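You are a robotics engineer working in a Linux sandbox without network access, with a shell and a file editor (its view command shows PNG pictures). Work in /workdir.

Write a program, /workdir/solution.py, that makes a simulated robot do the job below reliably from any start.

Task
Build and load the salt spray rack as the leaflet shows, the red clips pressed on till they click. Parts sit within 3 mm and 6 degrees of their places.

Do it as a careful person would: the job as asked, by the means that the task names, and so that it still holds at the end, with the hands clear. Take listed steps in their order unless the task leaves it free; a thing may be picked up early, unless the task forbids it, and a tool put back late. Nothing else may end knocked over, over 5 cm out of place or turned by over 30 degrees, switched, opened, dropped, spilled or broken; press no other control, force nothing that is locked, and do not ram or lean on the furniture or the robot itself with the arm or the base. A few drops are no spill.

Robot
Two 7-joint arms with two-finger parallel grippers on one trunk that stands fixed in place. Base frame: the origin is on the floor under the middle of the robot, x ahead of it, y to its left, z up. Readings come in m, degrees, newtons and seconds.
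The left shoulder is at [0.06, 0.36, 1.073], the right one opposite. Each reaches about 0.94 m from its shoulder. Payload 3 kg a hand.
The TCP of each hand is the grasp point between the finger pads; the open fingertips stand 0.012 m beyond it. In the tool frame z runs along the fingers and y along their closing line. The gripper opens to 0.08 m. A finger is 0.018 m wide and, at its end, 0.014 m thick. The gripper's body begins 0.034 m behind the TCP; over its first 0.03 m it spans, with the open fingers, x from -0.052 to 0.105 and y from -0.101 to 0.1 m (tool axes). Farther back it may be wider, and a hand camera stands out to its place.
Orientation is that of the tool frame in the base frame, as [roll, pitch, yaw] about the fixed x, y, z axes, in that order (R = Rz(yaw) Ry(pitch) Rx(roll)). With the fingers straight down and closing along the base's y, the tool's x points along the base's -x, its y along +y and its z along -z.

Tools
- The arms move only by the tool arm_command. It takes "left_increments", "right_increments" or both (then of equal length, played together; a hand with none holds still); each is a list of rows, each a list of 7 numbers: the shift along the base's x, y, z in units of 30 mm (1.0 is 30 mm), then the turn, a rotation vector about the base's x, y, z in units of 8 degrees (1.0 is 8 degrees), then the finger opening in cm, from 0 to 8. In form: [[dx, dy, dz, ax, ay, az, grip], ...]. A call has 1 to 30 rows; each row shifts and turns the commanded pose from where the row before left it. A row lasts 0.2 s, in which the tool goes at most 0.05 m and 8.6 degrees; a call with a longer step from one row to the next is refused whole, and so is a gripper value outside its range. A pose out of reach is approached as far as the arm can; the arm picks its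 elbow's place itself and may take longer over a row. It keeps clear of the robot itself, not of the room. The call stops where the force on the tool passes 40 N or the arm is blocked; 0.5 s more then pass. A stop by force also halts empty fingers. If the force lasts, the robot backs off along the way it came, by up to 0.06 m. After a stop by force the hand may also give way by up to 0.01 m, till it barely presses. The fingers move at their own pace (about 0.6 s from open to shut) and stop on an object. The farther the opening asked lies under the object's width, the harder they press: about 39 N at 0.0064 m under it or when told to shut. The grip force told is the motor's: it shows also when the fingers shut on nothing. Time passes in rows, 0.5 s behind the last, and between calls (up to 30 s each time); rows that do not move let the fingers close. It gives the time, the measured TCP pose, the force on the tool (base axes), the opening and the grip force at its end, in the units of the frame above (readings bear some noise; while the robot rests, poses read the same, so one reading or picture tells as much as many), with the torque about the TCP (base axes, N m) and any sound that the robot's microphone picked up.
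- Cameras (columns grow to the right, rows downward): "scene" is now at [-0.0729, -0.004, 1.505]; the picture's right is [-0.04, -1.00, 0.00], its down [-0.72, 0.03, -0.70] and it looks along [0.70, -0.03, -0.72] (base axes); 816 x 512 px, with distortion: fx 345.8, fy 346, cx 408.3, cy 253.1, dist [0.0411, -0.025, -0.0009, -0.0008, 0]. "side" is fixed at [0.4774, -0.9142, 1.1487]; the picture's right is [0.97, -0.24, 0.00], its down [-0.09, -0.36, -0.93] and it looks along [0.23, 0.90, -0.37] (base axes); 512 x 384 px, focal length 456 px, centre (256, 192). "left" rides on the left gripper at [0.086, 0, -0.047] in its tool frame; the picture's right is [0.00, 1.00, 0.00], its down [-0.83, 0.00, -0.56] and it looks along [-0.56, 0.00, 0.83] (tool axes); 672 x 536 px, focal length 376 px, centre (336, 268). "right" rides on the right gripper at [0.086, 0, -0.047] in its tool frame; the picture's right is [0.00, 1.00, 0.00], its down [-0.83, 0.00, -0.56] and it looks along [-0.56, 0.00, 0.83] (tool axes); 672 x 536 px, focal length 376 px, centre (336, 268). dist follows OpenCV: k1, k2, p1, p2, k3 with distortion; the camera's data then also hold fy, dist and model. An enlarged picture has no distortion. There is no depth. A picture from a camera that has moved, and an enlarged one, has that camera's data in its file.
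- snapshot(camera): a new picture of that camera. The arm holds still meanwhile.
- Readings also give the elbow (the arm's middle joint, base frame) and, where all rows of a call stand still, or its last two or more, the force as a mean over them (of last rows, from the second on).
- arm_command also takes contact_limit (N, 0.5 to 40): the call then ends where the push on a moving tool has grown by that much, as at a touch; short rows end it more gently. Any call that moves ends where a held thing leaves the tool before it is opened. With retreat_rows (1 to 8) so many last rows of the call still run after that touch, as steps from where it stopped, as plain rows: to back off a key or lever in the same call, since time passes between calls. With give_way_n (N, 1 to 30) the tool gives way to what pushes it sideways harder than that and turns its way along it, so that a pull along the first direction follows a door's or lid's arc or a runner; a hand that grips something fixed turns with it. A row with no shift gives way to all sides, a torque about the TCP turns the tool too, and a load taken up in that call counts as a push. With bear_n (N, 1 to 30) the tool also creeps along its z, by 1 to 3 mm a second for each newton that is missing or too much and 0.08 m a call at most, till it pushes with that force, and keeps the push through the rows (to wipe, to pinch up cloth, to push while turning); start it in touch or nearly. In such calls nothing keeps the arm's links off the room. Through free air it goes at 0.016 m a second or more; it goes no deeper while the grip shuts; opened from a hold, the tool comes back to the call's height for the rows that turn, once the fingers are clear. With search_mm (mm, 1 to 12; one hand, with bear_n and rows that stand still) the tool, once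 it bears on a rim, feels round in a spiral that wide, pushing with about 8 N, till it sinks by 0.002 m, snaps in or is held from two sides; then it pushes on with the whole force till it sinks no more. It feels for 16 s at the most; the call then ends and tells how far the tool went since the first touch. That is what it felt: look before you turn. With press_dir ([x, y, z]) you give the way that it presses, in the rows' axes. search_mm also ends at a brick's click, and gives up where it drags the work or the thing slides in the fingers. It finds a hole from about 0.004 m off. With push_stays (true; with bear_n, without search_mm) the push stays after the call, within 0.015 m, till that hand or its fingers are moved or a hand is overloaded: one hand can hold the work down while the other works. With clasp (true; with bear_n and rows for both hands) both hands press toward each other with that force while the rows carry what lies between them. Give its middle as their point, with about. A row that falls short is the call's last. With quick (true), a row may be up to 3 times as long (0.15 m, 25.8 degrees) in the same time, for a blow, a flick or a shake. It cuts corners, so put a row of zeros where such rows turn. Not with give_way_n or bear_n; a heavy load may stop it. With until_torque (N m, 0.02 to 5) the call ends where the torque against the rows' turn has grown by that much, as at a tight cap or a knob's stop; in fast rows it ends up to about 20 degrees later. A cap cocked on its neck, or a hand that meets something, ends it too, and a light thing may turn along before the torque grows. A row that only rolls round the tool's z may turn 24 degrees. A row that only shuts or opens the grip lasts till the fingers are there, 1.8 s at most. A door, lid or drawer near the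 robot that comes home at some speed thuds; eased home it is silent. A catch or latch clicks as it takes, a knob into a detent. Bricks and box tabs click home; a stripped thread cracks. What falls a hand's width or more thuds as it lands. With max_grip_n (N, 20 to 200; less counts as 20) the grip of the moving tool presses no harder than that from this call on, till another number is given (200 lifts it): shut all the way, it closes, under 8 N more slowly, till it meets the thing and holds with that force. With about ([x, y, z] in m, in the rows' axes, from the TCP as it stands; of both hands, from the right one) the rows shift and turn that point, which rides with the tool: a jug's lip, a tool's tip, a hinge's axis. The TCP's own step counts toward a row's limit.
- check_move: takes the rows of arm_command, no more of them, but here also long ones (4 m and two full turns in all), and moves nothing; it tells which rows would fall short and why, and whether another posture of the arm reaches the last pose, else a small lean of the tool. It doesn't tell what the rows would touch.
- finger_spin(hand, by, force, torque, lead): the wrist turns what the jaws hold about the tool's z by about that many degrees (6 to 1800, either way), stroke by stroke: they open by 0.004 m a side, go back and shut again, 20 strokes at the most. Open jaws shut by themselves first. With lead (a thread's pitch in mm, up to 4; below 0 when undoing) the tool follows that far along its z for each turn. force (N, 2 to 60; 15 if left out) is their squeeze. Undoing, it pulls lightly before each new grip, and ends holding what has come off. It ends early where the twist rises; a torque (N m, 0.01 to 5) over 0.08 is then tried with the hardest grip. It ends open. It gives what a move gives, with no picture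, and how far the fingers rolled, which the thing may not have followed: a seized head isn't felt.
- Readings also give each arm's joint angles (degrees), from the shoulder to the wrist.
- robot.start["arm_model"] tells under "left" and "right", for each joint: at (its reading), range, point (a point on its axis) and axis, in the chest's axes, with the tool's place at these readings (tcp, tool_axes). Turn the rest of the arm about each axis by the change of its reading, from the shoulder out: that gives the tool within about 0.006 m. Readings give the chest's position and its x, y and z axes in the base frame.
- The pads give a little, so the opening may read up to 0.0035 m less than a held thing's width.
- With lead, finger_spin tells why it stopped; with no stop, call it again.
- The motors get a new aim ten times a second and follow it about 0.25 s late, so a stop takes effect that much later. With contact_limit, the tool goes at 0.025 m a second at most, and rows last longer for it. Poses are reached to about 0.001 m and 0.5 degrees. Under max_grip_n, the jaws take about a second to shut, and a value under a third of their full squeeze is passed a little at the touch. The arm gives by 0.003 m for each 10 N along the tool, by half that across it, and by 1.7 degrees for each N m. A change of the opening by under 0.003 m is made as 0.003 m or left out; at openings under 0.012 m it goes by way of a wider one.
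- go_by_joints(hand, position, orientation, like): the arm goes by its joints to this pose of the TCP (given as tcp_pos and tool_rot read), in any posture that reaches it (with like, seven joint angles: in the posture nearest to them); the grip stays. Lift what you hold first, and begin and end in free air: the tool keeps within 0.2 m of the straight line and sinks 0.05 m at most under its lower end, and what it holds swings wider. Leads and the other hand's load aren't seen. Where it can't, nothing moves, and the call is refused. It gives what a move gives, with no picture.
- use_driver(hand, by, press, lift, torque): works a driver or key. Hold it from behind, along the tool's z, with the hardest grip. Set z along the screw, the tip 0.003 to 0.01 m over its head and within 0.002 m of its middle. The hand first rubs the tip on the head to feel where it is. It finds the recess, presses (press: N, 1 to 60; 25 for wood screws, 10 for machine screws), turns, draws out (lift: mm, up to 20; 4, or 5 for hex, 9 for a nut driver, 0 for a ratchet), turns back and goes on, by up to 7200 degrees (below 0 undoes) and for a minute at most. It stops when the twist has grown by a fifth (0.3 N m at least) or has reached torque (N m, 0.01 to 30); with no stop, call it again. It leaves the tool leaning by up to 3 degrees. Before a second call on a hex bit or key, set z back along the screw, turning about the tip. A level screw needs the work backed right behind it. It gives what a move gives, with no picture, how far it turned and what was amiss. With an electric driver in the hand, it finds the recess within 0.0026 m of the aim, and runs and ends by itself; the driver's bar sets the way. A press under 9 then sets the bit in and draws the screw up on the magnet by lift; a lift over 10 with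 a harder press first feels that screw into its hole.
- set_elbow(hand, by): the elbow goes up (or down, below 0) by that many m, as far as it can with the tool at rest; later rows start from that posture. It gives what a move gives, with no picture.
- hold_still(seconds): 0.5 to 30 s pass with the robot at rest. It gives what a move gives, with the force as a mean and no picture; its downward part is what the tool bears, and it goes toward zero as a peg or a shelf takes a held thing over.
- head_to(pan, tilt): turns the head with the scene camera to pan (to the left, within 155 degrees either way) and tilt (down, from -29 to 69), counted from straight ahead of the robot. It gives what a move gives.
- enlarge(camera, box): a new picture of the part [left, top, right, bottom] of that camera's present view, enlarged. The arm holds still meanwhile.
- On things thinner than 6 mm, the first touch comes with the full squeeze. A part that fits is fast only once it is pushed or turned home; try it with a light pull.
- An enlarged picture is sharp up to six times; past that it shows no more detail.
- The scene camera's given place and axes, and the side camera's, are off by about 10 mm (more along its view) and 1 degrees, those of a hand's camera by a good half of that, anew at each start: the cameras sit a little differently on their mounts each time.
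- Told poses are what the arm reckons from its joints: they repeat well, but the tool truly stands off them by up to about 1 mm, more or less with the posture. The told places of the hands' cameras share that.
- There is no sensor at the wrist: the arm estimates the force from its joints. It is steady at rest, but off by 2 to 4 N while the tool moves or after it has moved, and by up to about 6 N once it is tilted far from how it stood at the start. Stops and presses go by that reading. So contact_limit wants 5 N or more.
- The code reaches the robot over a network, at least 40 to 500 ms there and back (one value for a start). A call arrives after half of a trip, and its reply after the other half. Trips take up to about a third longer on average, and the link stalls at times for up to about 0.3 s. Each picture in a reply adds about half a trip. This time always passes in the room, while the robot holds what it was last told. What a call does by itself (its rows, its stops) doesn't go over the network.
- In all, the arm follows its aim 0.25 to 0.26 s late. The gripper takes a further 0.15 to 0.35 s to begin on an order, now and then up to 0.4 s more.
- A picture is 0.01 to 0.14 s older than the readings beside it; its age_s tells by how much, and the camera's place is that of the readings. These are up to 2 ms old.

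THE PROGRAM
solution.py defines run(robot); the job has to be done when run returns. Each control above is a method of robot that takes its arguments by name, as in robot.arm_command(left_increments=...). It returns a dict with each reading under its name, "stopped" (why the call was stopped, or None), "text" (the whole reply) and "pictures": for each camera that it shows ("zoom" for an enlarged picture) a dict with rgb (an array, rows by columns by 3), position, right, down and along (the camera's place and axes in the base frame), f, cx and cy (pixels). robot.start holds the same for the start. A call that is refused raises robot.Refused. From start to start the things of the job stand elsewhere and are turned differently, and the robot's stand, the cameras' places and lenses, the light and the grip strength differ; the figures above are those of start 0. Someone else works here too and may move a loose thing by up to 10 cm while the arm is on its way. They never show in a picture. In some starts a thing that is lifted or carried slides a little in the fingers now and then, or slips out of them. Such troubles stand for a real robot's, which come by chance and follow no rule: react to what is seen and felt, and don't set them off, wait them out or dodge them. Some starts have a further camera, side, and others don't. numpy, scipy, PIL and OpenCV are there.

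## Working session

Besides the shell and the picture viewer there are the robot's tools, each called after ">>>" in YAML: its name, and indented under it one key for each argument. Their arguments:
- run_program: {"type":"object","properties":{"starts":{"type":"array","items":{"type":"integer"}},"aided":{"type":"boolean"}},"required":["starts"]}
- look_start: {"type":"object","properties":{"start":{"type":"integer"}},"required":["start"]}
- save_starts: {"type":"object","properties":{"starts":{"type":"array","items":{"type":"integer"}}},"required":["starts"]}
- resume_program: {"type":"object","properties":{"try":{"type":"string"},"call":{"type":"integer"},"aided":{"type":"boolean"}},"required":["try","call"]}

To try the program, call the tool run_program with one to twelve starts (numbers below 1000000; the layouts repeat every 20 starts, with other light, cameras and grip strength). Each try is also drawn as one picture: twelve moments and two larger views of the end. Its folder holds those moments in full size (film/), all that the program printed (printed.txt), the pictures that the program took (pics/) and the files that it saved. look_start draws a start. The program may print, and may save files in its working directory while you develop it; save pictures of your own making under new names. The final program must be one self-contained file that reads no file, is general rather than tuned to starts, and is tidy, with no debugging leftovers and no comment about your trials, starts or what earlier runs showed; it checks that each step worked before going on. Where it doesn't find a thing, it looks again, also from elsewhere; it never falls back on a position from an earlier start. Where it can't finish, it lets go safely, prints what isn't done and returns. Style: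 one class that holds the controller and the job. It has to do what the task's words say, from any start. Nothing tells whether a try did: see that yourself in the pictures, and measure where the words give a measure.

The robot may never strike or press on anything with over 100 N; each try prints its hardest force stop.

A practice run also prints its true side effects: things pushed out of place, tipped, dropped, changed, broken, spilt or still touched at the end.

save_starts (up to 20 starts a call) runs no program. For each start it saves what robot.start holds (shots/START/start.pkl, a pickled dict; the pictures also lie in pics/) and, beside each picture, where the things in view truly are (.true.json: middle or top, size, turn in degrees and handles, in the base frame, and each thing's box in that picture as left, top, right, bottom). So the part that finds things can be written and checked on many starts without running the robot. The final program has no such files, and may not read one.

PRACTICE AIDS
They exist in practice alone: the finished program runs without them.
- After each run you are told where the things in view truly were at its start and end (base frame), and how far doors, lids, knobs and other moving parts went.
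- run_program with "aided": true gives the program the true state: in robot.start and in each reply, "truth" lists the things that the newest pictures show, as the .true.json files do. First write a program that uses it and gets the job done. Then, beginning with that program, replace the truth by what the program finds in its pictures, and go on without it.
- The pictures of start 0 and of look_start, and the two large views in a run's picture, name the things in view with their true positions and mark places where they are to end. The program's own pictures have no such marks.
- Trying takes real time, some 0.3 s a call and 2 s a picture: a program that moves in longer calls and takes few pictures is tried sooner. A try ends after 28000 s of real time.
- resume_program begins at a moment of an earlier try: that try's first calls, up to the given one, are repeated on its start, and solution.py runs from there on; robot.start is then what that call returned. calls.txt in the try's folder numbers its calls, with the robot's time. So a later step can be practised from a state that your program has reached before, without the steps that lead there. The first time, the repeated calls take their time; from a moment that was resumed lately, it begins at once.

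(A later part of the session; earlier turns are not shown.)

```bash
cd /workdir; cat dev/tail_dev.py; cat dev/build.py; cat src/z_run.py; cat dev/s.sh; cat runs/032_start130/printed.txt | cut -c1-220 | head -80
```

```text
import pickle, time, os, json, traceback
CFG=json.load(open('/workdir/tmp/cfg.json'))
KINDS={k.name:k for k in BOARDS+CLUTTER+PARTS+[RACK_BASE]}
SEATS=[s for step in STEPS for _,s in step]
LOG=open('log.txt','w')
def log(*a,show=False):
    print(*a,file=LOG,flush=True)
    if show: print(*a)
def fmt(d): return '%s %s'%(np.round(d[:3]*1000,1),np.round(d[3:]/DEG,1))
class Wrap:
    def __init__(s,robot,n=0): s.r=robot; s.n=n; s.start=robot.start; s.Refused=robot.Refused; s.pic=None; s.truth=None
    def __getattr__(s,name):
        f=getattr(s.r,name)
        def call(**k):
            r=f(**k); s.n+=1
            if r.get('truth'): s.truth=r['truth']
            if name=='enlarge': s.pic=r['pictures']['zoom']
            else:
                h='left' if 'left_increments' in k or k.get('hand')=='left' else 'right'
                extra=[l for l in r['text'].split('\n') if not l.startswith(('left_','right_','left ','right ','time','chest','head'))]
                log('  #%d %.0fs %s %s n=%d %s'%(s.n,r['time'],name[:5],h[0],len(k.get(h+'_increments',[])),{a:b for a,b in k.items() if 'incre' not in a} or ''),'pos',r[h+'_tcp_pos'],'F',r[h+'_wrist_force'],'op',r[h+'_opening'],'gf',r[h+'_grasp_force'],'j',np.round(r[h+'_joint angles']).astype(int).tolist(),'|',(r['stopped'] or '')[:110],r.get('heard',''),' '.join(e for e in extra if 'stop' not in e and 'heard' not in e)[:300])
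            return r
        return call
class Dev(RackBuilder):
    def snap(s):
        return dict(things=[(t.kind.name,t.pose,None if t.seat is None else [i for i,q in enumerate(SEATS) if q is t.seat][0]) for t in s.things if hasattr(t,'kind')],
            lenses={h:dict(vars(l)) for h,l in s.lenses.items()},offsets=dict(s.offsets),jaws=dict(s.jaws),working=s.working,bench=s.bench,sizes=s.sizes,last_seen=dict(s.last_seen),
            homes=s.homes,held=s.held and s.held.pose,n=s.robot.n,start0=s.start0)
    def unsnap(s,d):
        s.things=[Record(kind=KINDS[n],shape=KINDS[n].shape,pose=p,seat=None if i is None else SEATS[i]) for n,p,i in d['things']]; s.base=s.things[0]
        s.lenses={h:Record(**l) for h,l in d['lenses'].items()}
        for k in('offsets','jaws','working','bench','sizes','last_seen'): setattr(s,k,d[k])
        s.homes=d.get('homes') or {b.kind.name:middle_of(b) for b in s.boards()}
    def checkpoint(s):
        pickle.dump(s.snap(),open('ck%d.pkl'%s.robot.n,'wb')); log('CHECKPOINT',s.robot.n)
    def look(s,hand,points=None):
        v=super().look(hand,points); v.n=s.robot.n
        d=s.snap(); d.pop('start0'); pic=dict(s.robot.pic); rgb=pic.pop('rgb')
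        cv2.imwrite('v%d.png'%v.n,rgb[...,::-1])
        pickle.dump(dict(d,pic=pic,hand=hand,fingers=[f.pose for f in v.fingers],truth=s.robot.truth),open('v%d.pkl'%v.n,'wb'))
        log('  #%d look %s off %s'%(v.n,hand[0],fmt(s.offsets[hand])))
        return v
    def note(s,what,*a):
        if what=='recheck':
            if a[3]<0.6 or a[0].kind.fixture: log('   recheck %s share %.2f moved %s'%(a[0].kind.name,a[3],fmt(between(a[0].pose,a[2]))))
        elif what in('confirm','held','base','host','sits'):
            t,v,where,share=a[:4]; ref=a[4] if len(a)>4 else t.pose; c=pose((t.shape.low+t.shape.high)/2)
            log('   %s %s share %.2f moved %s'%(what,t.kind.name,share,fmt(between(ref@c,where@c))))
            pickle.dump((what,t.kind.name,where),open('v%d.fits'%v.n,'ab'))
        elif what in('take','put'):
            m=a[0]
            if what=='take' and m.act.__name__=='drag':
                log('DRAG',m.hand[0],m.thing.kind.name,'cost %.0f'%m.cost,np.round(m.tool[:3,3],3),np.round(m.stroke*1000),'l%.0f'%(norm(lean_and_twist(m.tool)[0])/DEG)); return
            log(what.upper(),m and '%s %s cost %.1f lean %.0f give %s lift %.1f open %.0f at %s'%(getattr(m,'hand',''),m.thing.kind.name if what=='take' else 'seat' if m.seated else 'park',m.cost,norm(lean_and_twist(m.tool)[0])/DEG,m.give,m.lift*1000,m.opening*1000,np.round(m.tool[:3,3],3)))
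        elif what=='crossed':
            if a[1]>0.003: log('   crossed miss %.0f mm'%(a[1]*1000),show=a[1]>0.008)
        elif what=='inserted': log('   inserted short %.1f miss %s'%(a[0]*1000,fmt(a[1])))
        else: log(what.upper(),'#%d'%s.robot.n,*a,show=True)
    luck=None; carrying=False
    def put(s):
        s.carrying=True
        try: super().put()
        finally: s.carrying=False
    def cross(s,hand,goal,opening=None):
        if s.luck is None: s.luck=np.random.default_rng(int(abs(s.start0['left_tcp_pos'][0])*1e4+s.lenses['left'].f*100)+CFG.get('seed',0)); s.drops={}
        if s.held and s.carrying:
            name=s.held.thing.kind.name; s.carrying=False
            if s.luck.random()<CFG.get('drop',{}).get(name.split()[-1],0)*0.5**s.drops.get(name,0):
                s.drops[name]=s.drops.get(name,0)+1
                route=s.route(hand,goal,0); k=int(s.luck.random()*len(route))
                rows=s.line(s.tool(hand),route[0],0.03)+[p for a,b in zip(route[:k],route[1:k+1]) for p in s.line(a,b,0.04)]
                s.drive(hand,rows+rows[-1:]); s.set_jaws(hand,min(0.08,s.opening(hand)+0.008)); s.drive(hand,[s.tool(hand)]*2); s.set_jaws(hand,0)
                log('DROPPED',name,np.round(s.tool(hand)[:3,3],3),'op',s.opening(hand),show=True)
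                raise Setback('test drop')
        return super().cross(hand,goal,opening)
    def survey(s):
        if s.base is None:
            super().survey(); log('survey done, missing',[k.name for k in KINDS.values() if s.missing(k)],show=True)
    def choose(s,seats):
        s.checkpoint()
        if len(s.seated())>=CFG.get('stop',99): raise Stuck('stop')
        return super().choose(seats)
    def do_step(s,step):
        if [i for i,q in enumerate(STEPS) if q is step][0] not in CFG.get('skip',[]): super().do_step(step)
    def inspect(s):
        s.checkpoint()
        return super().inspect() or bool(CFG.get('skip'))
def run(robot):
    t0=time.time()
    ck=CFG.get('resume') and 'arm_model' not in robot.start or CFG.get('force')
    if ck:
        d=pickle.load(open(CFG['resume'],'rb')); w=Wrap(robot,d['n']); w.start=d['start0']
        b=Dev(w); b.start0=d['start0']; b.unsnap(d); b.homes={k:v+np.array(CFG.get('homes',{}).get(k,0)) for k,v in b.homes.items()}; b.state=robot.start if 'left_tcp_pos' in robot.start else w.hold_still(seconds=0.5)
    else:
        b=Dev(Wrap(robot)); b.start0={k:v for k,v in robot.start.items() if k!='pictures'}
        b.start0['pictures']={k:dict(rgb=np.zeros(p['rgb'].shape[:2]+(0,)),f=p['f']) for k,p in robot.start['pictures'].items()}
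    try: b.build()
    except Stuck as e: log('STUCK',e,show=True)
    except Exception: log(traceback.format_exc(),show=True)
    b.finish()
    if b.doubts: log(b.doubts,show=True)
    log('seated %d of 15, calls %d, sim %.0f s, real %.0f s'%(sum(t.seat is not None for t in b.things if hasattr(t,'seat')),b.robot.n,b.state['time'],time.time()-t0),show=True)
import sys,glob
src=''.join(open(f).read() for f in sorted(glob.glob('/workdir/src/*.py')))
for t in sys.argv[1:]: src+='\n\n'+open(f'/workdir/dev/{t}.py').read()
open('/workdir/solution.py','w').write(src)


def run(robot):
    builder = RackBuilder(robot)
    try:
        builder.build()
    except (Stuck, Setback, robot.Refused) as trouble:
        builder.doubts.append(str(trouble))
    builder.finish()
    builder.report()
#!/bin/bash
python sm.py "$@" | sed 's/<host[^>]*>//g; s/STOP([a-z]* hand): it sank[^)]*)/SANK/g; s/STOP([a-z]* hand): it felt[^)]*)/FELT/g' | cut -c1-${W:-380}
   crossed miss 342 mm
SETBACK #153 the hand was stopped on its way
STUCK stop
seated 7 of 15, calls 221, sim 573 s, real 251 s
```

```bash
cd /workdir; sed -n 1,45p runs/032_start130/log.txt | cut -c1-260
```

```text
CHECKPOINT 138
TAKE right clip cost 21.9 lean 40 give 0 lift 0.0 open 19 at [0.54  0.003 0.756]
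  #139 366s arm_c l n=25  pos [0.4183, 0.4502, 1.0742] F [-0.8, -1.2, 0.1] op 0.0234 gf 0.1 j [-30, -33, 14, 149, 9, 63, -81] |   
  #140 368s go_by r n=0 {'hand': 'right', 'position': [0.6298999999999999, -0.36, 1.0131], 'orientation': [180.0, 0.0, 120.00000000000001], 'like': [5.923165766245053e-05, 7.224890807291474, 0.00040990554968574165, 118.31793317144074, 0.0064208608699851365, 54
  #141 375s arm_c r n=30  pos [0.5573, -0.0668, 0.8454] F [1.1, 4.0, 0.2] op 0.0184 gf 0.0 j [26, 23, 2, 127, -83, 18, -22] |   
  #142 378s arm_c r n=8  pos [0.5399, 0.0033, 0.8314] F [-0.8, 4.0, -2.1] op 0.0184 gf 0.0 j [34, 28, 5, 122, -92, 29, -52] |   
  #143 380s arm_c r n=6  pos [0.5411, 0.0032, 0.7862] F [0.5, 3.6, -1.6] op 0.0184 gf 0.0 j [35, 34, 4, 118, -97, 29, -46] |   
  #144 look r off [-0.8 -0.7  0.2] [-0.   0.1 -0. ]
   confirm clip share 0.94 moved [-0.9  0.2  0.5] [0.7 0.1 0.1]
  #145 383s arm_c r n=8 {'contact_limit': 7} pos [0.5406, 0.0032, 0.757] F [1.5, 2.5, 0.1] op 0.0184 gf 0.1 j [35, 39, 4, 116, -102, 29, -40] |   
  #146 384s arm_c r n=1 {'max_grip_n': 200} pos [0.5405, 0.0032, 0.7571] F [1.4, 2.4, 0.3] op 0.0104 gf 42.1 j [35, 39, 4, 116, -102, 29, -40] |   
  #147 387s arm_c r n=10  pos [0.5401, 0.0032, 0.8063] F [-0.4, 3.3, -1.4] op 0.0104 gf 42.2 j [34, 32, 4, 120, -96, 28, -47] |   
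  #148 look r off [-0.6 -0.5 -0.2] [0. 0. 0.]
   held clip share 0.93 moved [0.1 0.4 0.7] [ 0.6 -1.4  0.4]
PUT  park cost 17.8 lean 51 give 0 lift 0.0 open 19 at [ 0.651 -0.42   0.811]
  #149 397s arm_c r n=30  pos [0.7072, -0.1618, 0.8757] F [-0.8, 2.4, -0.1] op 0.0104 gf 42.0 j [-29, 45, 41, 110, -90, 6, -208] |   
  #150 398s arm_c r n=11  pos [0.7071, -0.1629, 0.8749] F [-0.8, 2.5, -0.7] op 0.0104 gf 42.2 j [-30, 46, 42, 109, -92, 7, -208] |   
   crossed miss 342 mm
  #151 398s arm_c r n=6  pos [0.7073, -0.1627, 0.8789] F [0.0, 3.8, -0.3] op 0.0104 gf 41.8 j [-29, 44, 40, 110, -90, 6, -209] |   
  #152 406s arm_c r n=30  pos [0.5819, -0.3791, 0.8797] F [-1.2, 3.5, -0.9] op 0.0104 gf 42.1 j [-93, 67, 70, 140, -46, 17, -90] |   
  #153 408s arm_c r n=6  pos [0.6517, -0.4194, 0.8815] F [-1.8, 2.0, -0.3] op 0.0 gf 30.4 j [-86, 70, 70, 125, -28, 26, -70] | stopped in row 6 (right hand): the held thing left the tool; the commanded pose is now the measured one  
SETBACK #153 the hand was stopped on its way
  #154 409s arm_c r n=5  pos [0.6514, -0.4191, 0.9115] F [-1.2, 2.1, 0.4] op 0.0 gf 30.0 j [-88, 68, 74, 126, -27, 28, -69] |   
CHECKPOINT 154
  #155 415s arm_c r n=24  pos [0.7223, -0.4324, 0.9336] F [2.0, 1.1, 0.2] op 0.0799 gf 0.1 j [-58, 57, 70, 93, -55, 73, -146] |   
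  #156 look r off [-0.7 -0.5  0.1] [-0.   0.1 -0.1]
  #157 420s arm_c r n=19  pos [0.6045, -0.4733, 0.9331] F [1.9, 0.9, -0.6] op 0.0799 gf 0.1 j [-78, 31, 69, 124, -37, 50, -36] |   
  #158 look r off [-0.4 -0.4  0.2] [0.  0.  0.1]
  #159 426s arm_c r n=19  pos [0.6287, -0.3525, 0.9329] F [0.9, 0.5, -0.4] op 0.0799 gf 0.1 j [-45, 20, 47, 122, -23, 46, 88] |   
  #160 look r off [-0.8 -0.8  0.1] [-0.   0.   0.1]
   recheck specimen board share 0.90 moved [-0.3 -0.1 -0.1] [ 0.  -0.  -0.1]
TAKE right clip cost 28.2 lean 10 give 0 lift 0.0 open 24 at [ 0.755 -0.446  0.755]
  #161 434s arm_c r n=11  pos [0.7554, -0.4453, 0.8237] F [0.0, -0.1, 0.7] op 0.0236 gf 0.1 j [-37, 58, 40, 78, -32, 66, 43] |   
  #162 436s arm_c r n=5  pos [0.7557, -0.4451, 0.7883] F [0.2, 1.0, 0.3] op 0.0236 gf 0.0 j [-35, 62, 38, 77, -33, 63, 43] |   
  #163 look r off [-0.4 -0.5  0. ] [0. 0. 0.]
   confirm clip share 0.94 moved [0.2 0.1 0.5] [-0.2 -0.4  0.1]
  #164 439s arm_c r n=9 {'contact_limit': 7} pos [0.7561, -0.4456, 0.7553] F [0.7, 0.8, 1.3] op 0.0236 gf 0.0 j [-34, 64, 37, 76, -34, 60, 42] |   
  #165 440s arm_c r n=1 {'max_grip_n': 200} pos [0.7562, -0.4457, 0.7555] F [0.8, 0.6, 1.5] op 0.0149 gf 41.7 j [-34, 64, 37, 76, -34, 60, 42] |   
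  #166 443s arm_c r n=10  pos [0.756, -0.4454, 0.8055] F [-0.2, -0.3, 0.3] op 0.0149 gf 41.7 j [-36, 60, 40, 78, -33, 63, 43] |   
  #167 look r off [-0.7 -0.5 -0. ] [-0.   0.1 -0. ]
   held clip share 0.92 moved [ 0. -0.  0.] [ 0.  -0.2  0. ]
PUT  park cost 28.1 lean 10 give 0 lift 0.0 open 24 at [ 0.696 -0.418  0.755]
  #168 450s arm_c r n=11  pos [0.6965, -0.4177, 0.8252] F [0.2, -0.3, -1.0] op 0.0149 gf 41.4 j [-41, 43, 37, 105, -22, 42, 94] |   
  #169 452s arm_c r n=6  pos [0.6969, -0.418, 0.7747] F [-0.2, 0.6, -0.2] op 0.0149 gf 41.8 j [-38, 49, 33, 103, -23, 38, 95] |   
  #170 look r off [-0.3 -0.5  0.4] [-0.   0.1 -0. ]
```

```bash
cd /workdir; cat src/a_geom.py src/d_arm.py src/e_relief.py
```

```text
"""Builds and loads the salt spray rack as its leaflet shows.

Every part is known by its shape. The hand cameras find each part and measure its pose by fitting
the shape's edges to the pictures. A planner picks the hand and the grip that can take the part
from where it lies to its place; where no single grip can, it puts the part down in between.
"""
from contextlib import suppress
from itertools import chain, islice, product
from types import SimpleNamespace as Record

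import cv2
import numpy as np
from scipy import ndimage
from scipy.optimize import linear_sum_assignment
from scipy.spatial import ConvexHull
from scipy.spatial.transform import Rotation

MM = 0.001
DEG = np.pi / 180
X, Y, Z = np.eye(3)
HANDS = ("left", "right")
RANDOM = np.random.default_rng(0)


# ---------------------------------------------------------------------------------------------
# Poses: 4 x 4 matrices, single or stacked
# ---------------------------------------------------------------------------------------------

def pose(at=(0, 0, 0), axes=np.eye(3)):
    at, axes = np.asarray(at, float), np.asarray(axes, float)
    out = np.zeros(np.broadcast_shapes(at.shape[:-1], axes.shape[:-2]) + (4, 4))
    out[..., :3, :3], out[..., :3, 3], out[..., 3, 3] = axes, at, 1
    return out


def turn(axis, degrees):
    """The pose turned about an axis through the origin."""
    spin = np.asarray(axis) * np.asarray(degrees)[..., None] * DEG
    return pose(axes=Rotation.from_rotvec(spin.reshape(-1, 3)).as_matrix().reshape(*spin.shape, 3))


def inverse(a):
    back = np.swapaxes(a[..., :3, :3], -1, -2)
    return pose(-(back @ a[..., :3, 3:])[..., 0], back)


def carry(a, points):
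    """Points of a pose's own frame, in the outer frame."""
    points = np.asarray(points, float)
    shift = a[..., :3, 3] if points.ndim == 1 else a[..., None, :3, 3]
    return points @ np.swapaxes(a[..., :3, :3], -1, -2) + shift


def nudged(a, step):
    """A pose shifted by step[:3] and turned about its origin by step[3:], in the outer axes."""
    return pose(a[:3, 3] + step[:3], (Rotation.from_rotvec(step[3:]) * Rotation.from_matrix(a[:3, :3])).as_matrix())


def between(a, b):
    """The step that nudges pose a into pose b."""
    spin = Rotation.from_matrix(b[..., :3, :3] @ np.swapaxes(a[..., :3, :3], -1, -2)).as_rotvec()
    return np.concatenate([b[..., :3, 3] - a[..., :3, 3], spin], -1)


def norm(v):
    return np.linalg.norm(v, axis=-1)


def unit(v):
    return v / np.maximum(norm(v), 1e-12)[..., None]


# ---------------------------------------------------------------------------------------------
# Shapes: unions of convex pieces, given in mm
# ---------------------------------------------------------------------------------------------

def box(x, y, z):
    """Corners of a box; each side is a (low, high) pair, or one size about zero."""
    sides = [(-s / 2, s / 2) if np.isscalar(s) else s for s in (x, y, z)]
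    return np.array(list(product(*sides)), float)


def lathe(profile, sides=32, at=(0, 0)):
    """Corners of a body turned about z from (radius, z) pairs."""
    a = (np.arange(sides) + 0.0) * 2 * np.pi / sides
    return np.array([(at[0] + r * c, at[1] + r * s, z) for r, z in profile
                     for c, s in zip(np.cos(a), np.sin(a))])


def outline(corners, facing):
    """A closed line drawn on a face: the rim of a hole or of a label."""
    corners = np.asarray(corners, float) * MM
    return [(a, b, facing, facing) for a, b in zip(corners, np.roll(corners, -1, 0))]


def convex_piece(corners):
    points = np.asarray(corners, float) * MM
    hull = ConvexHull(points)
    edges = []
    for i, face in enumerate(hull.simplices):
        for k, j in enumerate(hull.neighbors[i]):
            n1, n2 = hull.equations[i, :3], hull.equations[j, :3]
            if i < j and n1 @ n2 < 0.9999:
                edges.append((*points[np.delete(face, k)], n1, n2))
    planes = np.unique(hull.equations.round(7), axis=0)
    return Record(normals=planes[:, :3], offsets=planes[:, 3], edges=edges, faces=points[hull.simplices],
                  low=points.min(0), high=points.max(0))


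def depth_outside(pieces, points, reach):
    """How far points lie outside some convex pieces (below zero: inside), up to reach."""
    out = np.full(len(points), reach)
    for piece in pieces:
        near = np.flatnonzero(((points > piece.low - reach) & (points < piece.high + reach)).all(1))
        out[near] = np.minimum(out[near], (points[near] @ piece.normals.T + piece.offsets).max(1))
    return out


def edge_points(lines, pieces, step):
    """Points along those lines that are not buried in some pieces, with the faces beside them."""
    rows = []
    for a, b, n1, n2 in lines:
        count = max(1, round(norm(b - a) / (step * MM)))
        rows += [(a + (b - a) * (i + 0.5) / count, unit(b - a), n1, n2) for i in range(count)]
    at, along, n1, n2 = np.array(rows).transpose(1, 0, 2)
    bend = (n1 * n2).sum(1)
    across = unit(n1 - bend[:, None] * n2), unit(n2 - bend[:, None] * n1)
    probes = n1 - across[1], n2 - across[0], n1 + across[1], n2 + across[0]
    bare = np.all([depth_outside(pieces, at + 0.1 * MM * p, MM) > 0 for p in probes], 0)
    return Record(at=at[bare], along=along[bare], n1=n1[bare], n2=n2[bare],
                  sharp=((bend < 0.85) | (bend > 0.99995))[bare])


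def shape(solids, lines=(), step=2):
    """A shape with its convex pieces, points along its edges and points on its skin."""
    pieces = [convex_piece(s) for s in solids]
    edges = edge_points([e for p in pieces for e in p.edges] + list(lines), pieces, step)
    faces = np.concatenate([p.faces for p in pieces])
    area = norm(np.cross(faces[:, 1] - faces[:, 0], faces[:, 2] - faces[:, 0])) / 2
    random = np.random.default_rng(0)
    chosen = random.choice(len(faces), 600, p=area / area.sum())
    skin = np.einsum("nk,nkd->nd", random.dirichlet((1, 1, 1), len(chosen)), faces[chosen])
    skin = skin[depth_outside(pieces, skin, MM) > -0.01 * MM]
    corners = np.concatenate(solids) * MM
    return Record(pieces=pieces, edges=edges, skin=skin, corners=corners[ConvexHull(corners).vertices],
                  low=corners.min(0), high=corners.max(0), step=step * MM)


def assembly(things, frame):
    """Some things as one rigid shape in a frame, as far as a fit needs it."""
    pieces, edges = [], []
    for thing in things:
        where, own = inverse(frame) @ thing.pose, thing.shape.edges
        for piece in thing.shape.pieces:
            corners, normals = carry(where, piece.faces.reshape(-1, 3)), piece.normals @ where[:3, :3].T
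            pieces.append(Record(normals=normals, offsets=piece.offsets - normals @ where[:3, 3],
                                 low=corners.min(0), high=corners.max(0)))
        edges.append([carry(where, own.at), *(a @ where[:3, :3].T for a in (own.along, own.n1, own.n2)), own.sharp])
    at, along, n1, n2, sharp = map(np.concatenate, zip(*edges))
    return Record(pieces=pieces, edges=Record(at=at, along=along, n1=n1, n2=n2, sharp=sharp))


def lowest(form, where):
    return carry(where, form.corners)[..., 2].min(-1)


def middle_of(thing):
    return carry(thing.pose, (thing.shape.low + thing.shape.high) / 2)


def gaps(points, things, reach):
    """How far each point stays from the nearest of some things, up to reach."""
    flat = points.reshape(-1, 3)
    out = np.full(len(flat), reach)
    for thing in things:
        ends = carry(thing.pose, thing.shape.corners)
        near = np.flatnonzero(((flat > ends.min(0) - reach) & (flat < ends.max(0) + reach)).all(1))
        if len(near):
            local = carry(inverse(thing.pose), flat[near])
            out[near] = np.minimum(out[near], depth_outside(thing.shape.pieces, local, reach))
    return out.reshape(points.shape[:-1])


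def hidden(points, eye, things, grow):
    """Which points have one of the things, grown a little, between them and the eye."""
    out = np.zeros(len(points), bool)
    for thing in things:
        back = inverse(thing.pose)
        local, origin = carry(back, points), carry(back, eye)
        rays = unit(local - origin)
        for piece in thing.shape.pieces:
            middle = (piece.low + piece.high) / 2 - origin
            radius = norm(piece.high - piece.low) / 2 + 2 * abs(grow)
            near = np.flatnonzero(~out & (middle @ middle - (rays @ middle) ** 2 < radius ** 2))
            if len(near):
                a = local[near] @ piece.normals.T + piece.offsets - grow
                b = piece.normals @ origin + piece.offsets - grow
                t = a / np.where(a == b, 1e-12, a - b)
                enter, leave = np.where(a >= b, t, 0).max(1), np.where(a < b, t, 1).min(1)
                out[near] = enter < leave
    return out


# ---------------------------------------------------------------------------------------------
# The arms' joints
# ---------------------------------------------------------------------------------------------

def make_arm(model, chest):
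    axes = unit(np.array(model["axis"]) @ chest[:3, :3].T)
    tool = chest @ pose(model["tcp"], Rotation.from_matrix(np.array(model["tool_axes"]).T).as_matrix())
    low, high = np.array(model["range"]).T * DEG
    return Record(axes=axes, points=carry(chest, model["point"]), tool=tool, low=low, high=high,
                  at=np.array(model["at"]) * DEG, twist_sign=-np.sign(axes[6] @ tool[:3, 2]))


def forward(arm, joints):
    """Tool poses, and the points and axes of the joints, for a stack of joint angles."""
    spin, shift = np.tile(np.eye(3), (len(joints), 1, 1)), np.zeros((len(joints), 3))
    points, axes = [], []
    for axis, point, angle in zip(arm.axes, arm.points, (joints - arm.at).T[:, :, None, None]):
        points.append(spin @ point + shift)
        axes.append(spin @ axis)
        k = np.cross(np.eye(3), axis)
        spin = spin @ (np.eye(3) + np.sin(angle) * k + (1 - np.cos(angle)) * (k @ k))
        shift = points[-1] - spin @ point
    return pose(shift, spin) @ arm.tool, np.stack(points, 1), np.stack(axes, 1)


def solve_arm(arm, tools):
    """Joint angles with the elbow up for a stack of tool poses, and how strained each posture is
    (infinite where the pose is out of reach)."""
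    easy = np.array([0, 25, 0, 100, 0, 55, 0]) * DEG
    care = np.array([0, 0, 0.5, 0, 0.15, 0, 0])
    middle = (arm.low[6] + arm.high[6]) / 2
    joints = np.tile(easy, (len(tools), 1))
    joints[:, 6] = arm.twist_sign * lean_and_twist(tools)[1]
    low = np.r_[arm.low[:3], 27 * DEG, arm.low[4:6], -99]
    high = np.r_[arm.high[:6], 99]
    for i in range(16):
        now, points, axes = forward(arm, joints)
        error = between(now, tools) * [1, 1, 1, 0.3, 0.3, 0.3]
        slope = np.concatenate([np.cross(axes, now[:, None, :3, 3] - points), 0.3 * axes], 2)
        drift = care * (easy - joints) * (i < 11)
        square = np.swapaxes(slope, 1, 2) @ slope + np.eye(6) * (0.002 if i < 5 else 0.0001)
        rest = error - np.einsum("nj,njk->nk", drift, slope)
        step = drift + (slope @ np.linalg.solve(square, rest[..., None]))[..., 0]
        joints = np.clip(joints + step / np.maximum(1, np.abs(step).max(1) / 0.5)[:, None], low, high)
    joints[:, 6] = (joints[:, 6] - middle + np.pi) % (2 * np.pi) + middle - np.pi
    room = np.minimum(joints - arm.low, arm.high - joints) / DEG
    elbow, wrist = joints[:, 3] / DEG, joints[:, 5] / DEG
    strain = (np.maximum(0, 30 - room.min(1)) / 15) ** 2 + (np.maximum(0, 60 - elbow) / 15) ** 2 \
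        + (np.maximum(0, wrist - 110) / 20) ** 2 + (joints[:, 2] / DEG / 40) ** 2 + (joints[:, 4] / DEG / 70) ** 2
    return joints, np.where((norm(error) < MM) & (room.min(1) > 6) & (elbow > 33) & (wrist < 150), strain, np.inf)


def lean_and_twist(tools):
    """A tool's orientation as a turn about the vertical, followed by a lean from straight down."""
    fingers = tools[..., :3, 2]
    lean = unit(np.cross(-Z, fingers)) * np.arccos(np.clip(-fingers[..., 2:], -1, 1))
    level = Rotation.from_rotvec(-lean).as_matrix() @ tools[..., :3, :3]
    return lean, np.arctan2(-level[..., 1, 0], -level[..., 0, 0])


def tool_pose(at, lean, twist):
    return pose(at, Rotation.from_rotvec(lean).as_matrix()) @ turn(Z, twist / DEG) @ DOWN


# ---------------------------------------------------------------------------------------------
# Room to move: the bench as a map of heights, in cells of 1 mm
# ---------------------------------------------------------------------------------------------

MAP_CORNER, MAP_SIZE = np.array([0.3, -0.8]), np.array([1000, 1600])


def height_map(things, bench):
    heights = np.full(MAP_SIZE, bench, np.float32)
    for thing in things:
        for piece in thing.shape.pieces:
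            ends = (carry(thing.pose, piece.faces.reshape(-1, 3))[:, :2] - MAP_CORNER) / MM
            low, high = np.clip([ends.min(0), ends.max(0) + 2], 0, MAP_SIZE).astype(int)
            x, y = np.ix_(*(MAP_CORNER[k] + np.arange(low[k], high[k]) * MM for k in (0, 1)))
            normals = piece.normals @ thing.pose[:3, :3].T
            top, bottom = np.inf, -np.inf
            for (a, b, c), offset in zip(normals, piece.offsets - normals @ thing.pose[:3, 3]):
                z = -(a * x + b * y + offset) / (c if abs(c) > 1e-6 else 1e-6)
                top, bottom = (np.minimum(top, z), bottom) if c >= -1e-6 else (top, np.maximum(bottom, z))
            patch = heights[low[0]:high[0], low[1]:high[1]]
            np.maximum(patch, np.where(top >= bottom, top, bench), out=patch, casting="unsafe")
    return heights


def widened(heights, mm):
    """The map with everything on it grown sideways."""
    corner = round(mm * 0.29)
    square, diamond = 2 * (mm - 2 * corner) + 1, cv2.getStructuringElement(cv2.MORPH_CROSS, (3, 3))
    heights = cv2.dilate(heights, np.ones((square, square), np.uint8))
    return cv2.dilate(heights, diamond, iterations=2 * corner) if corner else heights


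def ground(heights, points):
    cells = np.clip(np.rint((points[..., :2] - MAP_CORNER) / MM).astype(int), 0, MAP_SIZE - 1)
    return heights[cells[..., 0], cells[..., 1]]


def headroom(heights, points):
    """How far each set of points could sink before it meets something."""
    return (points[..., 2] - ground(heights, points)).min(-1)


def sparse(points, spacing):
    """One of the points from each cube of a grid."""
    return points[np.unique(np.rint(points / spacing), axis=0, return_index=True)[1]]


FINGER_POINTS = np.r_[box(18, (0, 14.5), (12, -6)) * MM, sparse(FINGER.edges.at, 6 * MM)]
PALM_POINTS = np.r_[PALM.corners, sparse(np.r_[PALM.edges.at, PALM.skin], 22 * MM)]
JOINT_POINTS = lathe([(60, 0), (48, -36), (25, -55)], 10) * MM


def finger_points(openings):
    points = FINGER_POINTS + np.multiply.outer(openings, Y / 2)[..., None, :]
    return np.concatenate([points, points * (1, -1, 1)], -2)


def wrist_points(arm, joints):
    """Points on the underside of the wrist and of the forearm next to it."""
    points = forward(arm, joints)[1]
    middles = np.stack([points[:, 5], 0.75 * points[:, 5] + 0.25 * points[:, 3]], 1)
    return (middles[:, :, None] + JOINT_POINTS).reshape(len(joints), 2 * len(JOINT_POINTS), 3)
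```

```bash
cd /workdir; cat src/h_plan.py; cat runs/032_start130/calls.txt | sed -n 1,22p | cut -c1-200
```

```text
# ---------------------------------------------------------------------------------------------
# Planning: which hand and which grip take a part from where it lies to its seat
# ---------------------------------------------------------------------------------------------

WIDE_OPEN = 0.08
REGRIP_COST = 6
BENCH_FRONT, BENCH_SIDE = 0.22, 0.6


def make_room(things, base, snags=()):
    """Maps of the heights of some things on the bench, as they are and with growing margins.
    snags: the tool poses at which moves have failed."""
    heights = height_map(things, base[2, 3])
    return Record(base=base, snags=snags, bare=heights,
                  tight=widened(heights, 2), loose=widened(heights, 7), wide=widened(heights, 22))


def brink(base, points):
    """The risk that a part which falls at some points leaves the bench: 1 at its edge."""
    x, y, _ = np.moveaxis(carry(inverse(base), points), -1, 0)
    return np.exp(-np.minimum(BENCH_FRONT + x, BENCH_SIDE - np.abs(y)) / 0.05)


def ways(kind, grips, gives, up):
    """The tool poses and costs, by twin, give and grip, of all ways to put a hand on a part."""
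    square = kind.twins[:, None, None] @ grips.tools
    pads, slopes = pose((square @ PAD)[..., :3, 3]), gives[:, None]
    tools = pads @ turn(unit(np.cross(square[..., :3, 1], up)), slopes) @ inverse(pads) @ square
    return tools, np.broadcast_to(grips.costs + (slopes / 5) ** 2, tools.shape[:3])


def squared(where, grip, share):
    """A part's pose in the tool's frame once the closing pads have centred it for a grip, and
    turned it a share of the way to it."""
    closing, pads = where[:3, :3] @ grip[:3, 1], PAD[:3, 3]
    square = PAD @ turn(unit(np.cross(closing, Y)), share * np.arccos(min(closing[1], 1)) / DEG) @ inverse(PAD) @ where
    return pose(Y * (pads - (square @ grip @ PAD)[:3, 3])) @ square


def lift_needed(room, tools, openings):
    """How much higher the hand has to be to keep clear of things, and to keep well clear."""
    fingers, palm = carry(tools, finger_points(openings)), carry(tools, PALM_POINTS)
    return (np.maximum(0.7 * MM - headroom(room.tight, fingers), 4 * MM - headroom(room.loose, palm)),
            np.maximum(-headroom(room.loose, fingers), 10 * MM - headroom(room.wide, palm)))


def least_openings(form, axes, tools, widths):
    """How wide the fingers must open to come straight down over a part (infinite if they cannot)."""
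    alone, openings = pose((0.8, 0, 0), axes), np.full(len(tools), np.inf)
    room = make_room([Record(shape=form, pose=alone)], pose(-Z))
    for extra in np.array([8, 12, 17, 24, 32, 44]) * MM:
        left = np.flatnonzero(np.isinf(openings) & (widths + extra <= WIDE_OPEN))
        left = left[lift_needed(room, alone @ tools[left], widths[left] + extra - 1.5 * MM)[0] <= 0]
        openings[left] = widths[left] + extra
    return openings


def within_reach(arm, tools):
    return norm(carry(tools, -0.207 * Z) - arm.points[0]) < 0.81


def posture_cost(arm, room, tools):
    """The strain of an arm at some tool poses, how near its wrist comes to things, and how like
    they are to those that have failed."""
    joints, strain = solve_arm(arm, tools)
    for snag in room.snags:
        closing, fingers = (norm(np.cross(tools[:, :3, k], snag[:3, k])) for k in (1, 2))
        apart = norm(tools[:, :2, 3] - snag[:2, 3])
        strain += 9 * np.exp(-(apart / 0.02) ** 2 - (closing / 0.4) ** 2 - (fingers / 0.5) ** 2)
    spare = headroom(room.wide, wrist_points(arm, joints))
    return strain + np.where(spare > 5 * MM, 2 * np.exp(-spare.clip(0) / 0.02), np.inf)


def rate(arm, room, kind, grips, gives, places, lift):
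    """All ways in which a hand has the room and the reach to hold a part at one of some places,
    if need be staying higher by up to lift. The places differ by a shift and a turn about z."""
    tools, costs = ways(kind, grips, gives, places[0][2, :3])
    lean = np.arccos(np.clip(-(places[0] @ tools)[..., 2, 2], -1, 1)) / DEG
    twin, give, grip = np.nonzero(lean < 68)
    tools, costs = tools[twin, give, grip], (costs + (lean / 35) ** 2)[twin, give, grip]
    place, way = np.nonzero(within_reach(arm, places[:, None] @ tools))
    openings = grips.openings[grip]
    unset = np.unique(way[np.isinf(openings[way])])
    openings[unset] = least_openings(kind.shape, places[0][:3, :3], tools[unset], grips.widths[grip[unset]])
    place, way = (a[np.isfinite(openings[way])] for a in (place, way))
    needed, wanted = lift_needed(room, places[place] @ tools[way], openings[way])
    place, way, needed, wanted = (a[needed <= lift] for a in (place, way, needed.clip(0), wanted))
    at, cost = pose(np.outer(needed, Z)) @ places[place] @ tools[way], costs[way]
    if len(way):
        cost = cost + posture_cost(arm, room, at) + np.sqrt(needed / MM) + 1.5 * (wanted > needed + 2 * MM)
    return Record(cost=cost, tool=at, place=place, twin=twin[way], give=gives[give[way]], grip=grip[way],
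                  opening=openings[way], lift=needed)


def cheapest(options, extra=0):
    """The best one of some rated ways, or None."""
    costs = options.cost + extra
    if not np.isfinite(costs).any():
        return None
    best = costs.argmin()
    return Record(**{**{key: values[best] for key, values in vars(options).items()}, "cost": costs[best]})


def least_by(groups, count, costs):
    least = np.full(count, np.inf)
    np.minimum.at(least, groups, costs)
    return least


def rate_taking(arm, room, thing):
    """The ways to take a part. Those in which a finger hardly gets down to it cost more."""
    kind, height = thing.kind, np.ptp(carry(thing.pose, thing.shape.corners)[:, 2])
    options = rate(arm, room, kind, kind.grips, kind.gives, thing.pose[None], min(5 * MM, 0.7 * MM + 0.35 * height))
    short = options.lift + kind.grips.widths[options.grip] / 2 * np.abs(np.sin(options.give * DEG))
    options.cost += np.maximum(0, short / MM - 4) ** 2
    return options


def rate_seating(arm, room, kind, grips, seat):
    options = rate(arm, room, kind, grips, kind.gives[:3], seat[None], kind.drop)
    options.cost += np.abs(options.give)
    return options


def rate_parking(arm, room, kind, grips, lot):
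    return rate(arm, room, kind, grips, kind.gives[:1], lot.places, lot.drop)


def parking_lots(arms, room, thing, seat):
    """Good free places on the bench to put a part down on its way to a seat, in groups that lie
    alike. Without a seat they are well away from where the part lay."""
    kind, form, base, lots = thing.kind, thing.shape, room.base, []
    spots = np.array(list(product(range(-180, 150, 15), range(-540, 541, 20), [0]))) * MM
    at, yaws = carry(base, spots), np.arange(0, 360, 30)
    apart = norm(at - middle_of(thing))
    detour = 12 * np.exp(-(apart / 0.1) ** 2) + apart if seat is None else 2 * (apart + norm(at - seat[:3, 3]))
    far = [(np.maximum(0, norm((at - arm.points[0])[:, :2]) - 0.62) / 0.07) ** 2 for arm in arms.values()]
    for rest, rest_cost in zip(kind.rests, kind.rest_costs):
        lying = rest @ pose(-(form.low + form.high) / 2)
        lying[2, 3] -= lowest(form, lying)
        alike = (np.abs((lying @ kind.twins)[:, 2, :3] - lying[2, :3]).max(1) < 0.01).sum()
        places = base @ pose(spots) @ turn(Z, yaws[yaws < 360 / alike])[:, None] @ lying
        points = carry(places, sparse(form.edges.at, 10 * MM))
        floor = ground(room.bare, points).min(-1)
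        places[..., 2, 3] += floor - base[2, 3]
        costs = REGRIP_COST + rest_cost + detour + 8 * brink(base, points).max(-1) \
            + 1.5 * (ground(room.wide, points).max(-1) > floor + MM) + (floor > base[2, 3] + MM)
        costs[(ground(room.loose, points).max(-1) > floor + MM) | (floor > base[2, 3] + 10 * MM)] = np.inf
        chosen = sorted({(i, k) for i, row in enumerate(costs) for strain in (*far, sum(far))
                         for k in spread_out(at, row + strain, 4)})
        if chosen:
            chosen = tuple(np.transpose(chosen))
            lots.append(Record(places=places[chosen], costs=costs[chosen],
                               drop=5 * MM if lying[2, 3] < 12 * MM else MM))
    return lots


def spread_out(spots, costs, count):
    """Yields the indices of some cheap spots that are not next to each other."""
    for _ in range(count):
        if np.isfinite(costs.min()):
            yield costs.argmin()
            costs = np.where(norm(spots - spots[costs.argmin()]) < 0.06, np.inf, costs)


def onward_costs(arms, room, kind, seat, lots):
    """For each hand and grip, what it costs to get a part to its seat from there, by way of some
    lots if need be; without a seat, to one of the lots. Notes the same for the lots' places."""
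    count, onward = len(kind.grips.costs), {}
    for hand in HANDS:
        onward[hand] = np.full(count, np.inf)
        if seat is not None:
            options = rate_seating(arms[hand], room, kind, kind.grips, seat)
            onward[hand] = least_by(options.grip, count, options.cost)
    holds = [(lot, hand, rate_parking(arms[hand], room, kind, kind.grips, lot)) for lot in lots for hand in HANDS]
    for lot in lots:
        lot.onward = lot.costs + (0 if seat is None else np.inf)
    for _ in range(4):
        for lot, hand, hold in holds:
            lot.onward = np.minimum(lot.onward, lot.costs + least_by(hold.place, len(lot.places), hold.cost + onward[hand][hold.grip]))
        for lot, hand, hold in holds:
            onward[hand] = np.minimum(onward[hand], least_by(hold.grip, count, hold.cost + lot.onward[hold.place]))
    return onward


def plan_taking(arms, room, thing, seat):
    """The hand and the grip with which to start a part toward its seat, or None."""
    taking = {hand: rate_taking(arms[hand], room, thing) for hand in HANDS}
    for relay in (False, True):
        onward = onward_costs(arms, room, thing.kind, seat, parking_lots(arms, room, thing, seat) if relay else [])
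        moves = [Record(hand=hand, thing=thing, **vars(best)) for hand in HANDS
                 if (best := cheapest(taking[hand], onward[hand][taking[hand].grip]))]
        move = min(moves, key=lambda m: m.cost, default=None)
        if move and move.cost < 2 * REGRIP_COST or not any(np.isfinite(t.cost).any() for t in taking.values()):
            break
    return move


def is_held_by_shank(held):
    return held.thing.shape is BOLT and held.width < HEAD_WIDTH * MM


def is_held_well(held):
    """Whether a held part's pose is known well enough to seat it. It takes more after each setback."""
    return held.share + 0.2 * is_held_by_shank(held) > 0.52 + 0.12 * held.setbacks


def plan_putting(arms, room, held, seat):
    """Where and how to put down a held part: in its seat, or at a place on its way there. Or None."""
    kind, arm = held.thing.kind, arms[held.hand]
    grip = Record(tools=inverse(held.pose)[None], widths=kind.grips.widths[[held.grip]],
                  openings=kind.grips.openings[[held.grip]], costs=np.zeros(1))
    moves = []
    if seat is not None and is_held_well(held) and (best := cheapest(rate_seating(arm, room, kind, grip, seat))):
        moves.append(Record(seated=True, goal=seat, **vars(best)))
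    if not moves or moves[0].cost > 2 * REGRIP_COST:
        lots = parking_lots(arms, room, held.thing, seat)
        onward_costs(arms, room, kind, seat, lots)
        for lot in lots:
            options = rate_parking(arm, room, kind, grip, lot)
            if best := cheapest(options, np.minimum(lot.onward, 99 + lot.costs)[options.place]):
                moves.append(Record(seated=False, goal=lot.places[best.place], **vars(best)))
    return min(moves, key=lambda m: m.cost, default=None)


def dragged(thing, spots, strokes):
    """The poses that a part goes through when some spots of it are drawn along by some strokes."""
    middle = middle_of(thing)
    spread = 1.5 * (norm((carry(thing.pose, thing.shape.skin) - middle)[:, :2]) ** 2).mean()
    step, moves = strokes / 6, [pose(np.broadcast_to(middle, spots.shape))]
    for _ in range(6):
        lever = (moves[-1][:, :3, :3] @ ((spots - middle) * (1, 1, 0))[..., None])[..., 0]
        spin = np.cross(lever, step) / (spread + norm(lever) ** 2)[:, None]
        moves.append(pose(moves[-1][:, :3, 3] + step - np.cross(spin, lever), (turn(Z, spin[:, 2] / DEG) @ moves[-1])[:, :3, :3]))
    return np.array(moves) @ pose(-middle) @ thing.pose


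def shoving_cost(room, swept, lengths):
    """How badly a part would shove other things, or rub them along, on each of some drags."""
    deep = [(ground(-widened(-room.bare, depth), swept) > swept[..., 2] + 2 * MM).any(-1) for depth in (2, 7, 13, 21)]
    rubs = (ground(room.bare, swept) > room.base[2, 3] + 2 * MM).any(-1)
    return lengths * (150 * deep[0].mean(0) + 100 * rubs.mean(0)) + np.dot((1, 3, 6, 30), np.any(deep, 1))


def level_steps(count, least, most):
    """Random horizontal vectors with lengths in a range."""
    return turn(Z, RANDOM.uniform(0, 360, count))[:, :3, 0] * RANDOM.uniform(least, most, (count, 1))


def presses(arm, room, thing):
    """Random spots on top of a part, and poses in which the shut fingers can press on them."""
    count, skin, own = 12000, carry(thing.pose, thing.shape.skin), height_map([thing], 0)
    tops = skin[(skin[:, 2] > ground(own, skin) - MM) & (skin[:, 2] < 3 * MM - ground(widened(-own, 3), skin))]
    spots = RANDOM.choice(tops if len(tops) else skin[[skin[:, 2].argmax()]], count)
    tools = tool_pose(np.zeros(3), level_steps(count, 0, 55 * DEG), RANDOM.uniform(-np.pi, np.pi, count))
    tips = carry(tools, box(18, 29, (12, 12)) * MM)
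    tools[:, :3, 3] = spots - tips[np.arange(count), tips[..., 2].argmin(1)]
    good = np.flatnonzero(within_reach(arm, tools))[:3000]
    good = good[headroom(own, carry(tools[good], np.r_[finger_points(0), PALM_POINTS])) > -1.5 * MM]
    good = good[lift_needed(room, tools[good], 0)[0] <= 0]
    good = good[np.isfinite(posture_cost(arm, room, tools[good]))] if len(good) else good
    return spots[good], tools[good]


def rate_dragging(arm, room, thing):
    """Random strokes of the shut fingers, pressed on top of a part."""
    spots, tools = presses(arm, room, thing)
    if not len(spots):
        return Record(cost=np.zeros(0))
    some, strokes = RANDOM.integers(len(spots), size=4000), level_steps(4000, 0.02, 0.16)
    spots, tools, shifts = spots[some], tools[some], np.linspace(0, strokes, 7)
    sinking = Z * np.clip(spots[:, 2:] - room.base[2, 3] - 13 * MM, 0, 14 * MM)
    blocked = np.any([lift_needed(room, pose(shift - sinking) @ tools, 0)[0] > 0 for shift in shifts[2:]], 0)
    poses = dragged(thing, spots, strokes)
    swept = carry(poses, sparse(thing.shape.edges.at, 8 * MM))
    nearest = norm((swept[-1] - arm.points[0])[..., :2]).min(-1)
    cost = sum(shoving_cost(room, points[1:], norm(strokes)) for points in (swept, swept[0] + shifts[:, :, None])) \
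        + 12 * brink(room.base, swept[-1]).max(-1) + 20 * norm(strokes) + 200 * np.maximum(0, nearest - 0.77) \
        + sum(posture_cost(arm, room, pose(shift) @ tools) for shift in shifts[[0, -1]]) / 3
    return Record(cost=np.where(blocked, np.inf, cost), tool=tools, stroke=strokes, result=poses[-1])


def come_to_rest(room, thing, move):
    """The part as it will lie after a drag, which tips it over if it stands on a narrow side."""
    skin, where = carry(thing.pose, thing.shape.skin), move.result
    headings = turn(Z, np.arange(0, 360, 2))[:, :3, 0]
    widths = np.ptp(skin @ headings.T, axis=0) + (headings @ unit(move.stroke) < 0.8)
    if np.ptp(skin[:, 2]) > 1.5 * widths.min():
        middle = middle_of(thing)
        where = pose(middle + move.stroke) @ turn(np.cross(Z, headings[widths.argmin()]), 90) @ pose(-middle) @ thing.pose
    where = levelled(thing.kind, where)
    where[2, 3] -= headroom(room.bare, carry(where, thing.shape.edges.at)).clip(0)
    return Record(kind=thing.kind, shape=thing.shape, pose=where)


def taking_cost(arms, room, thing):
    return 1.5 * min(rate_taking(arm, room, thing).cost.min(initial=70) for arm in arms.values())


def plan_dragging(arms, room, thing):
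    """A stroke that drags or tips a part to where it is easier to take, or None."""
    best = None
    for hand, arm in arms.items():
        options = rate_dragging(arm, room, thing)
        for _ in range(600):
            move = cheapest(options)
            if not move or best and move.cost > best.cost:
                break
            ends = carry(options.result, thing.shape.corners)
            options.cost[norm(ends - carry(move.result, thing.shape.corners)).max(-1) < 0.015] = np.inf
            move.cost += taking_cost(arms, room, come_to_rest(room, thing, move))
            if not best or move.cost < best.cost:
                best = Record(hand=hand, thing=thing, **vars(move))
    return best
1 0.2 s enlarge
2 4.2 s arm_command
3 6.8 s go_by_joints
4 12.1 s arm_command
5 12.4 s enlarge
6 16.6 s arm_command
7 17.0 s enlarge
8 20.7 s arm_command
9 21.0 s enlarge
10 25.6 s arm_command
11 25.9 s enlarge
12 30.8 s arm_command
13 31.1 s enlarge
14 35.0 s arm_command
15 35.3 s enlarge
16 40.2 s arm_command
17 40.5 s enlarge
18 44.1 s arm_command
19 44.4 s enlarge
20 48.1 s arm_command
21 50.2 s go_by_joints
22 55.3 s arm_command
```

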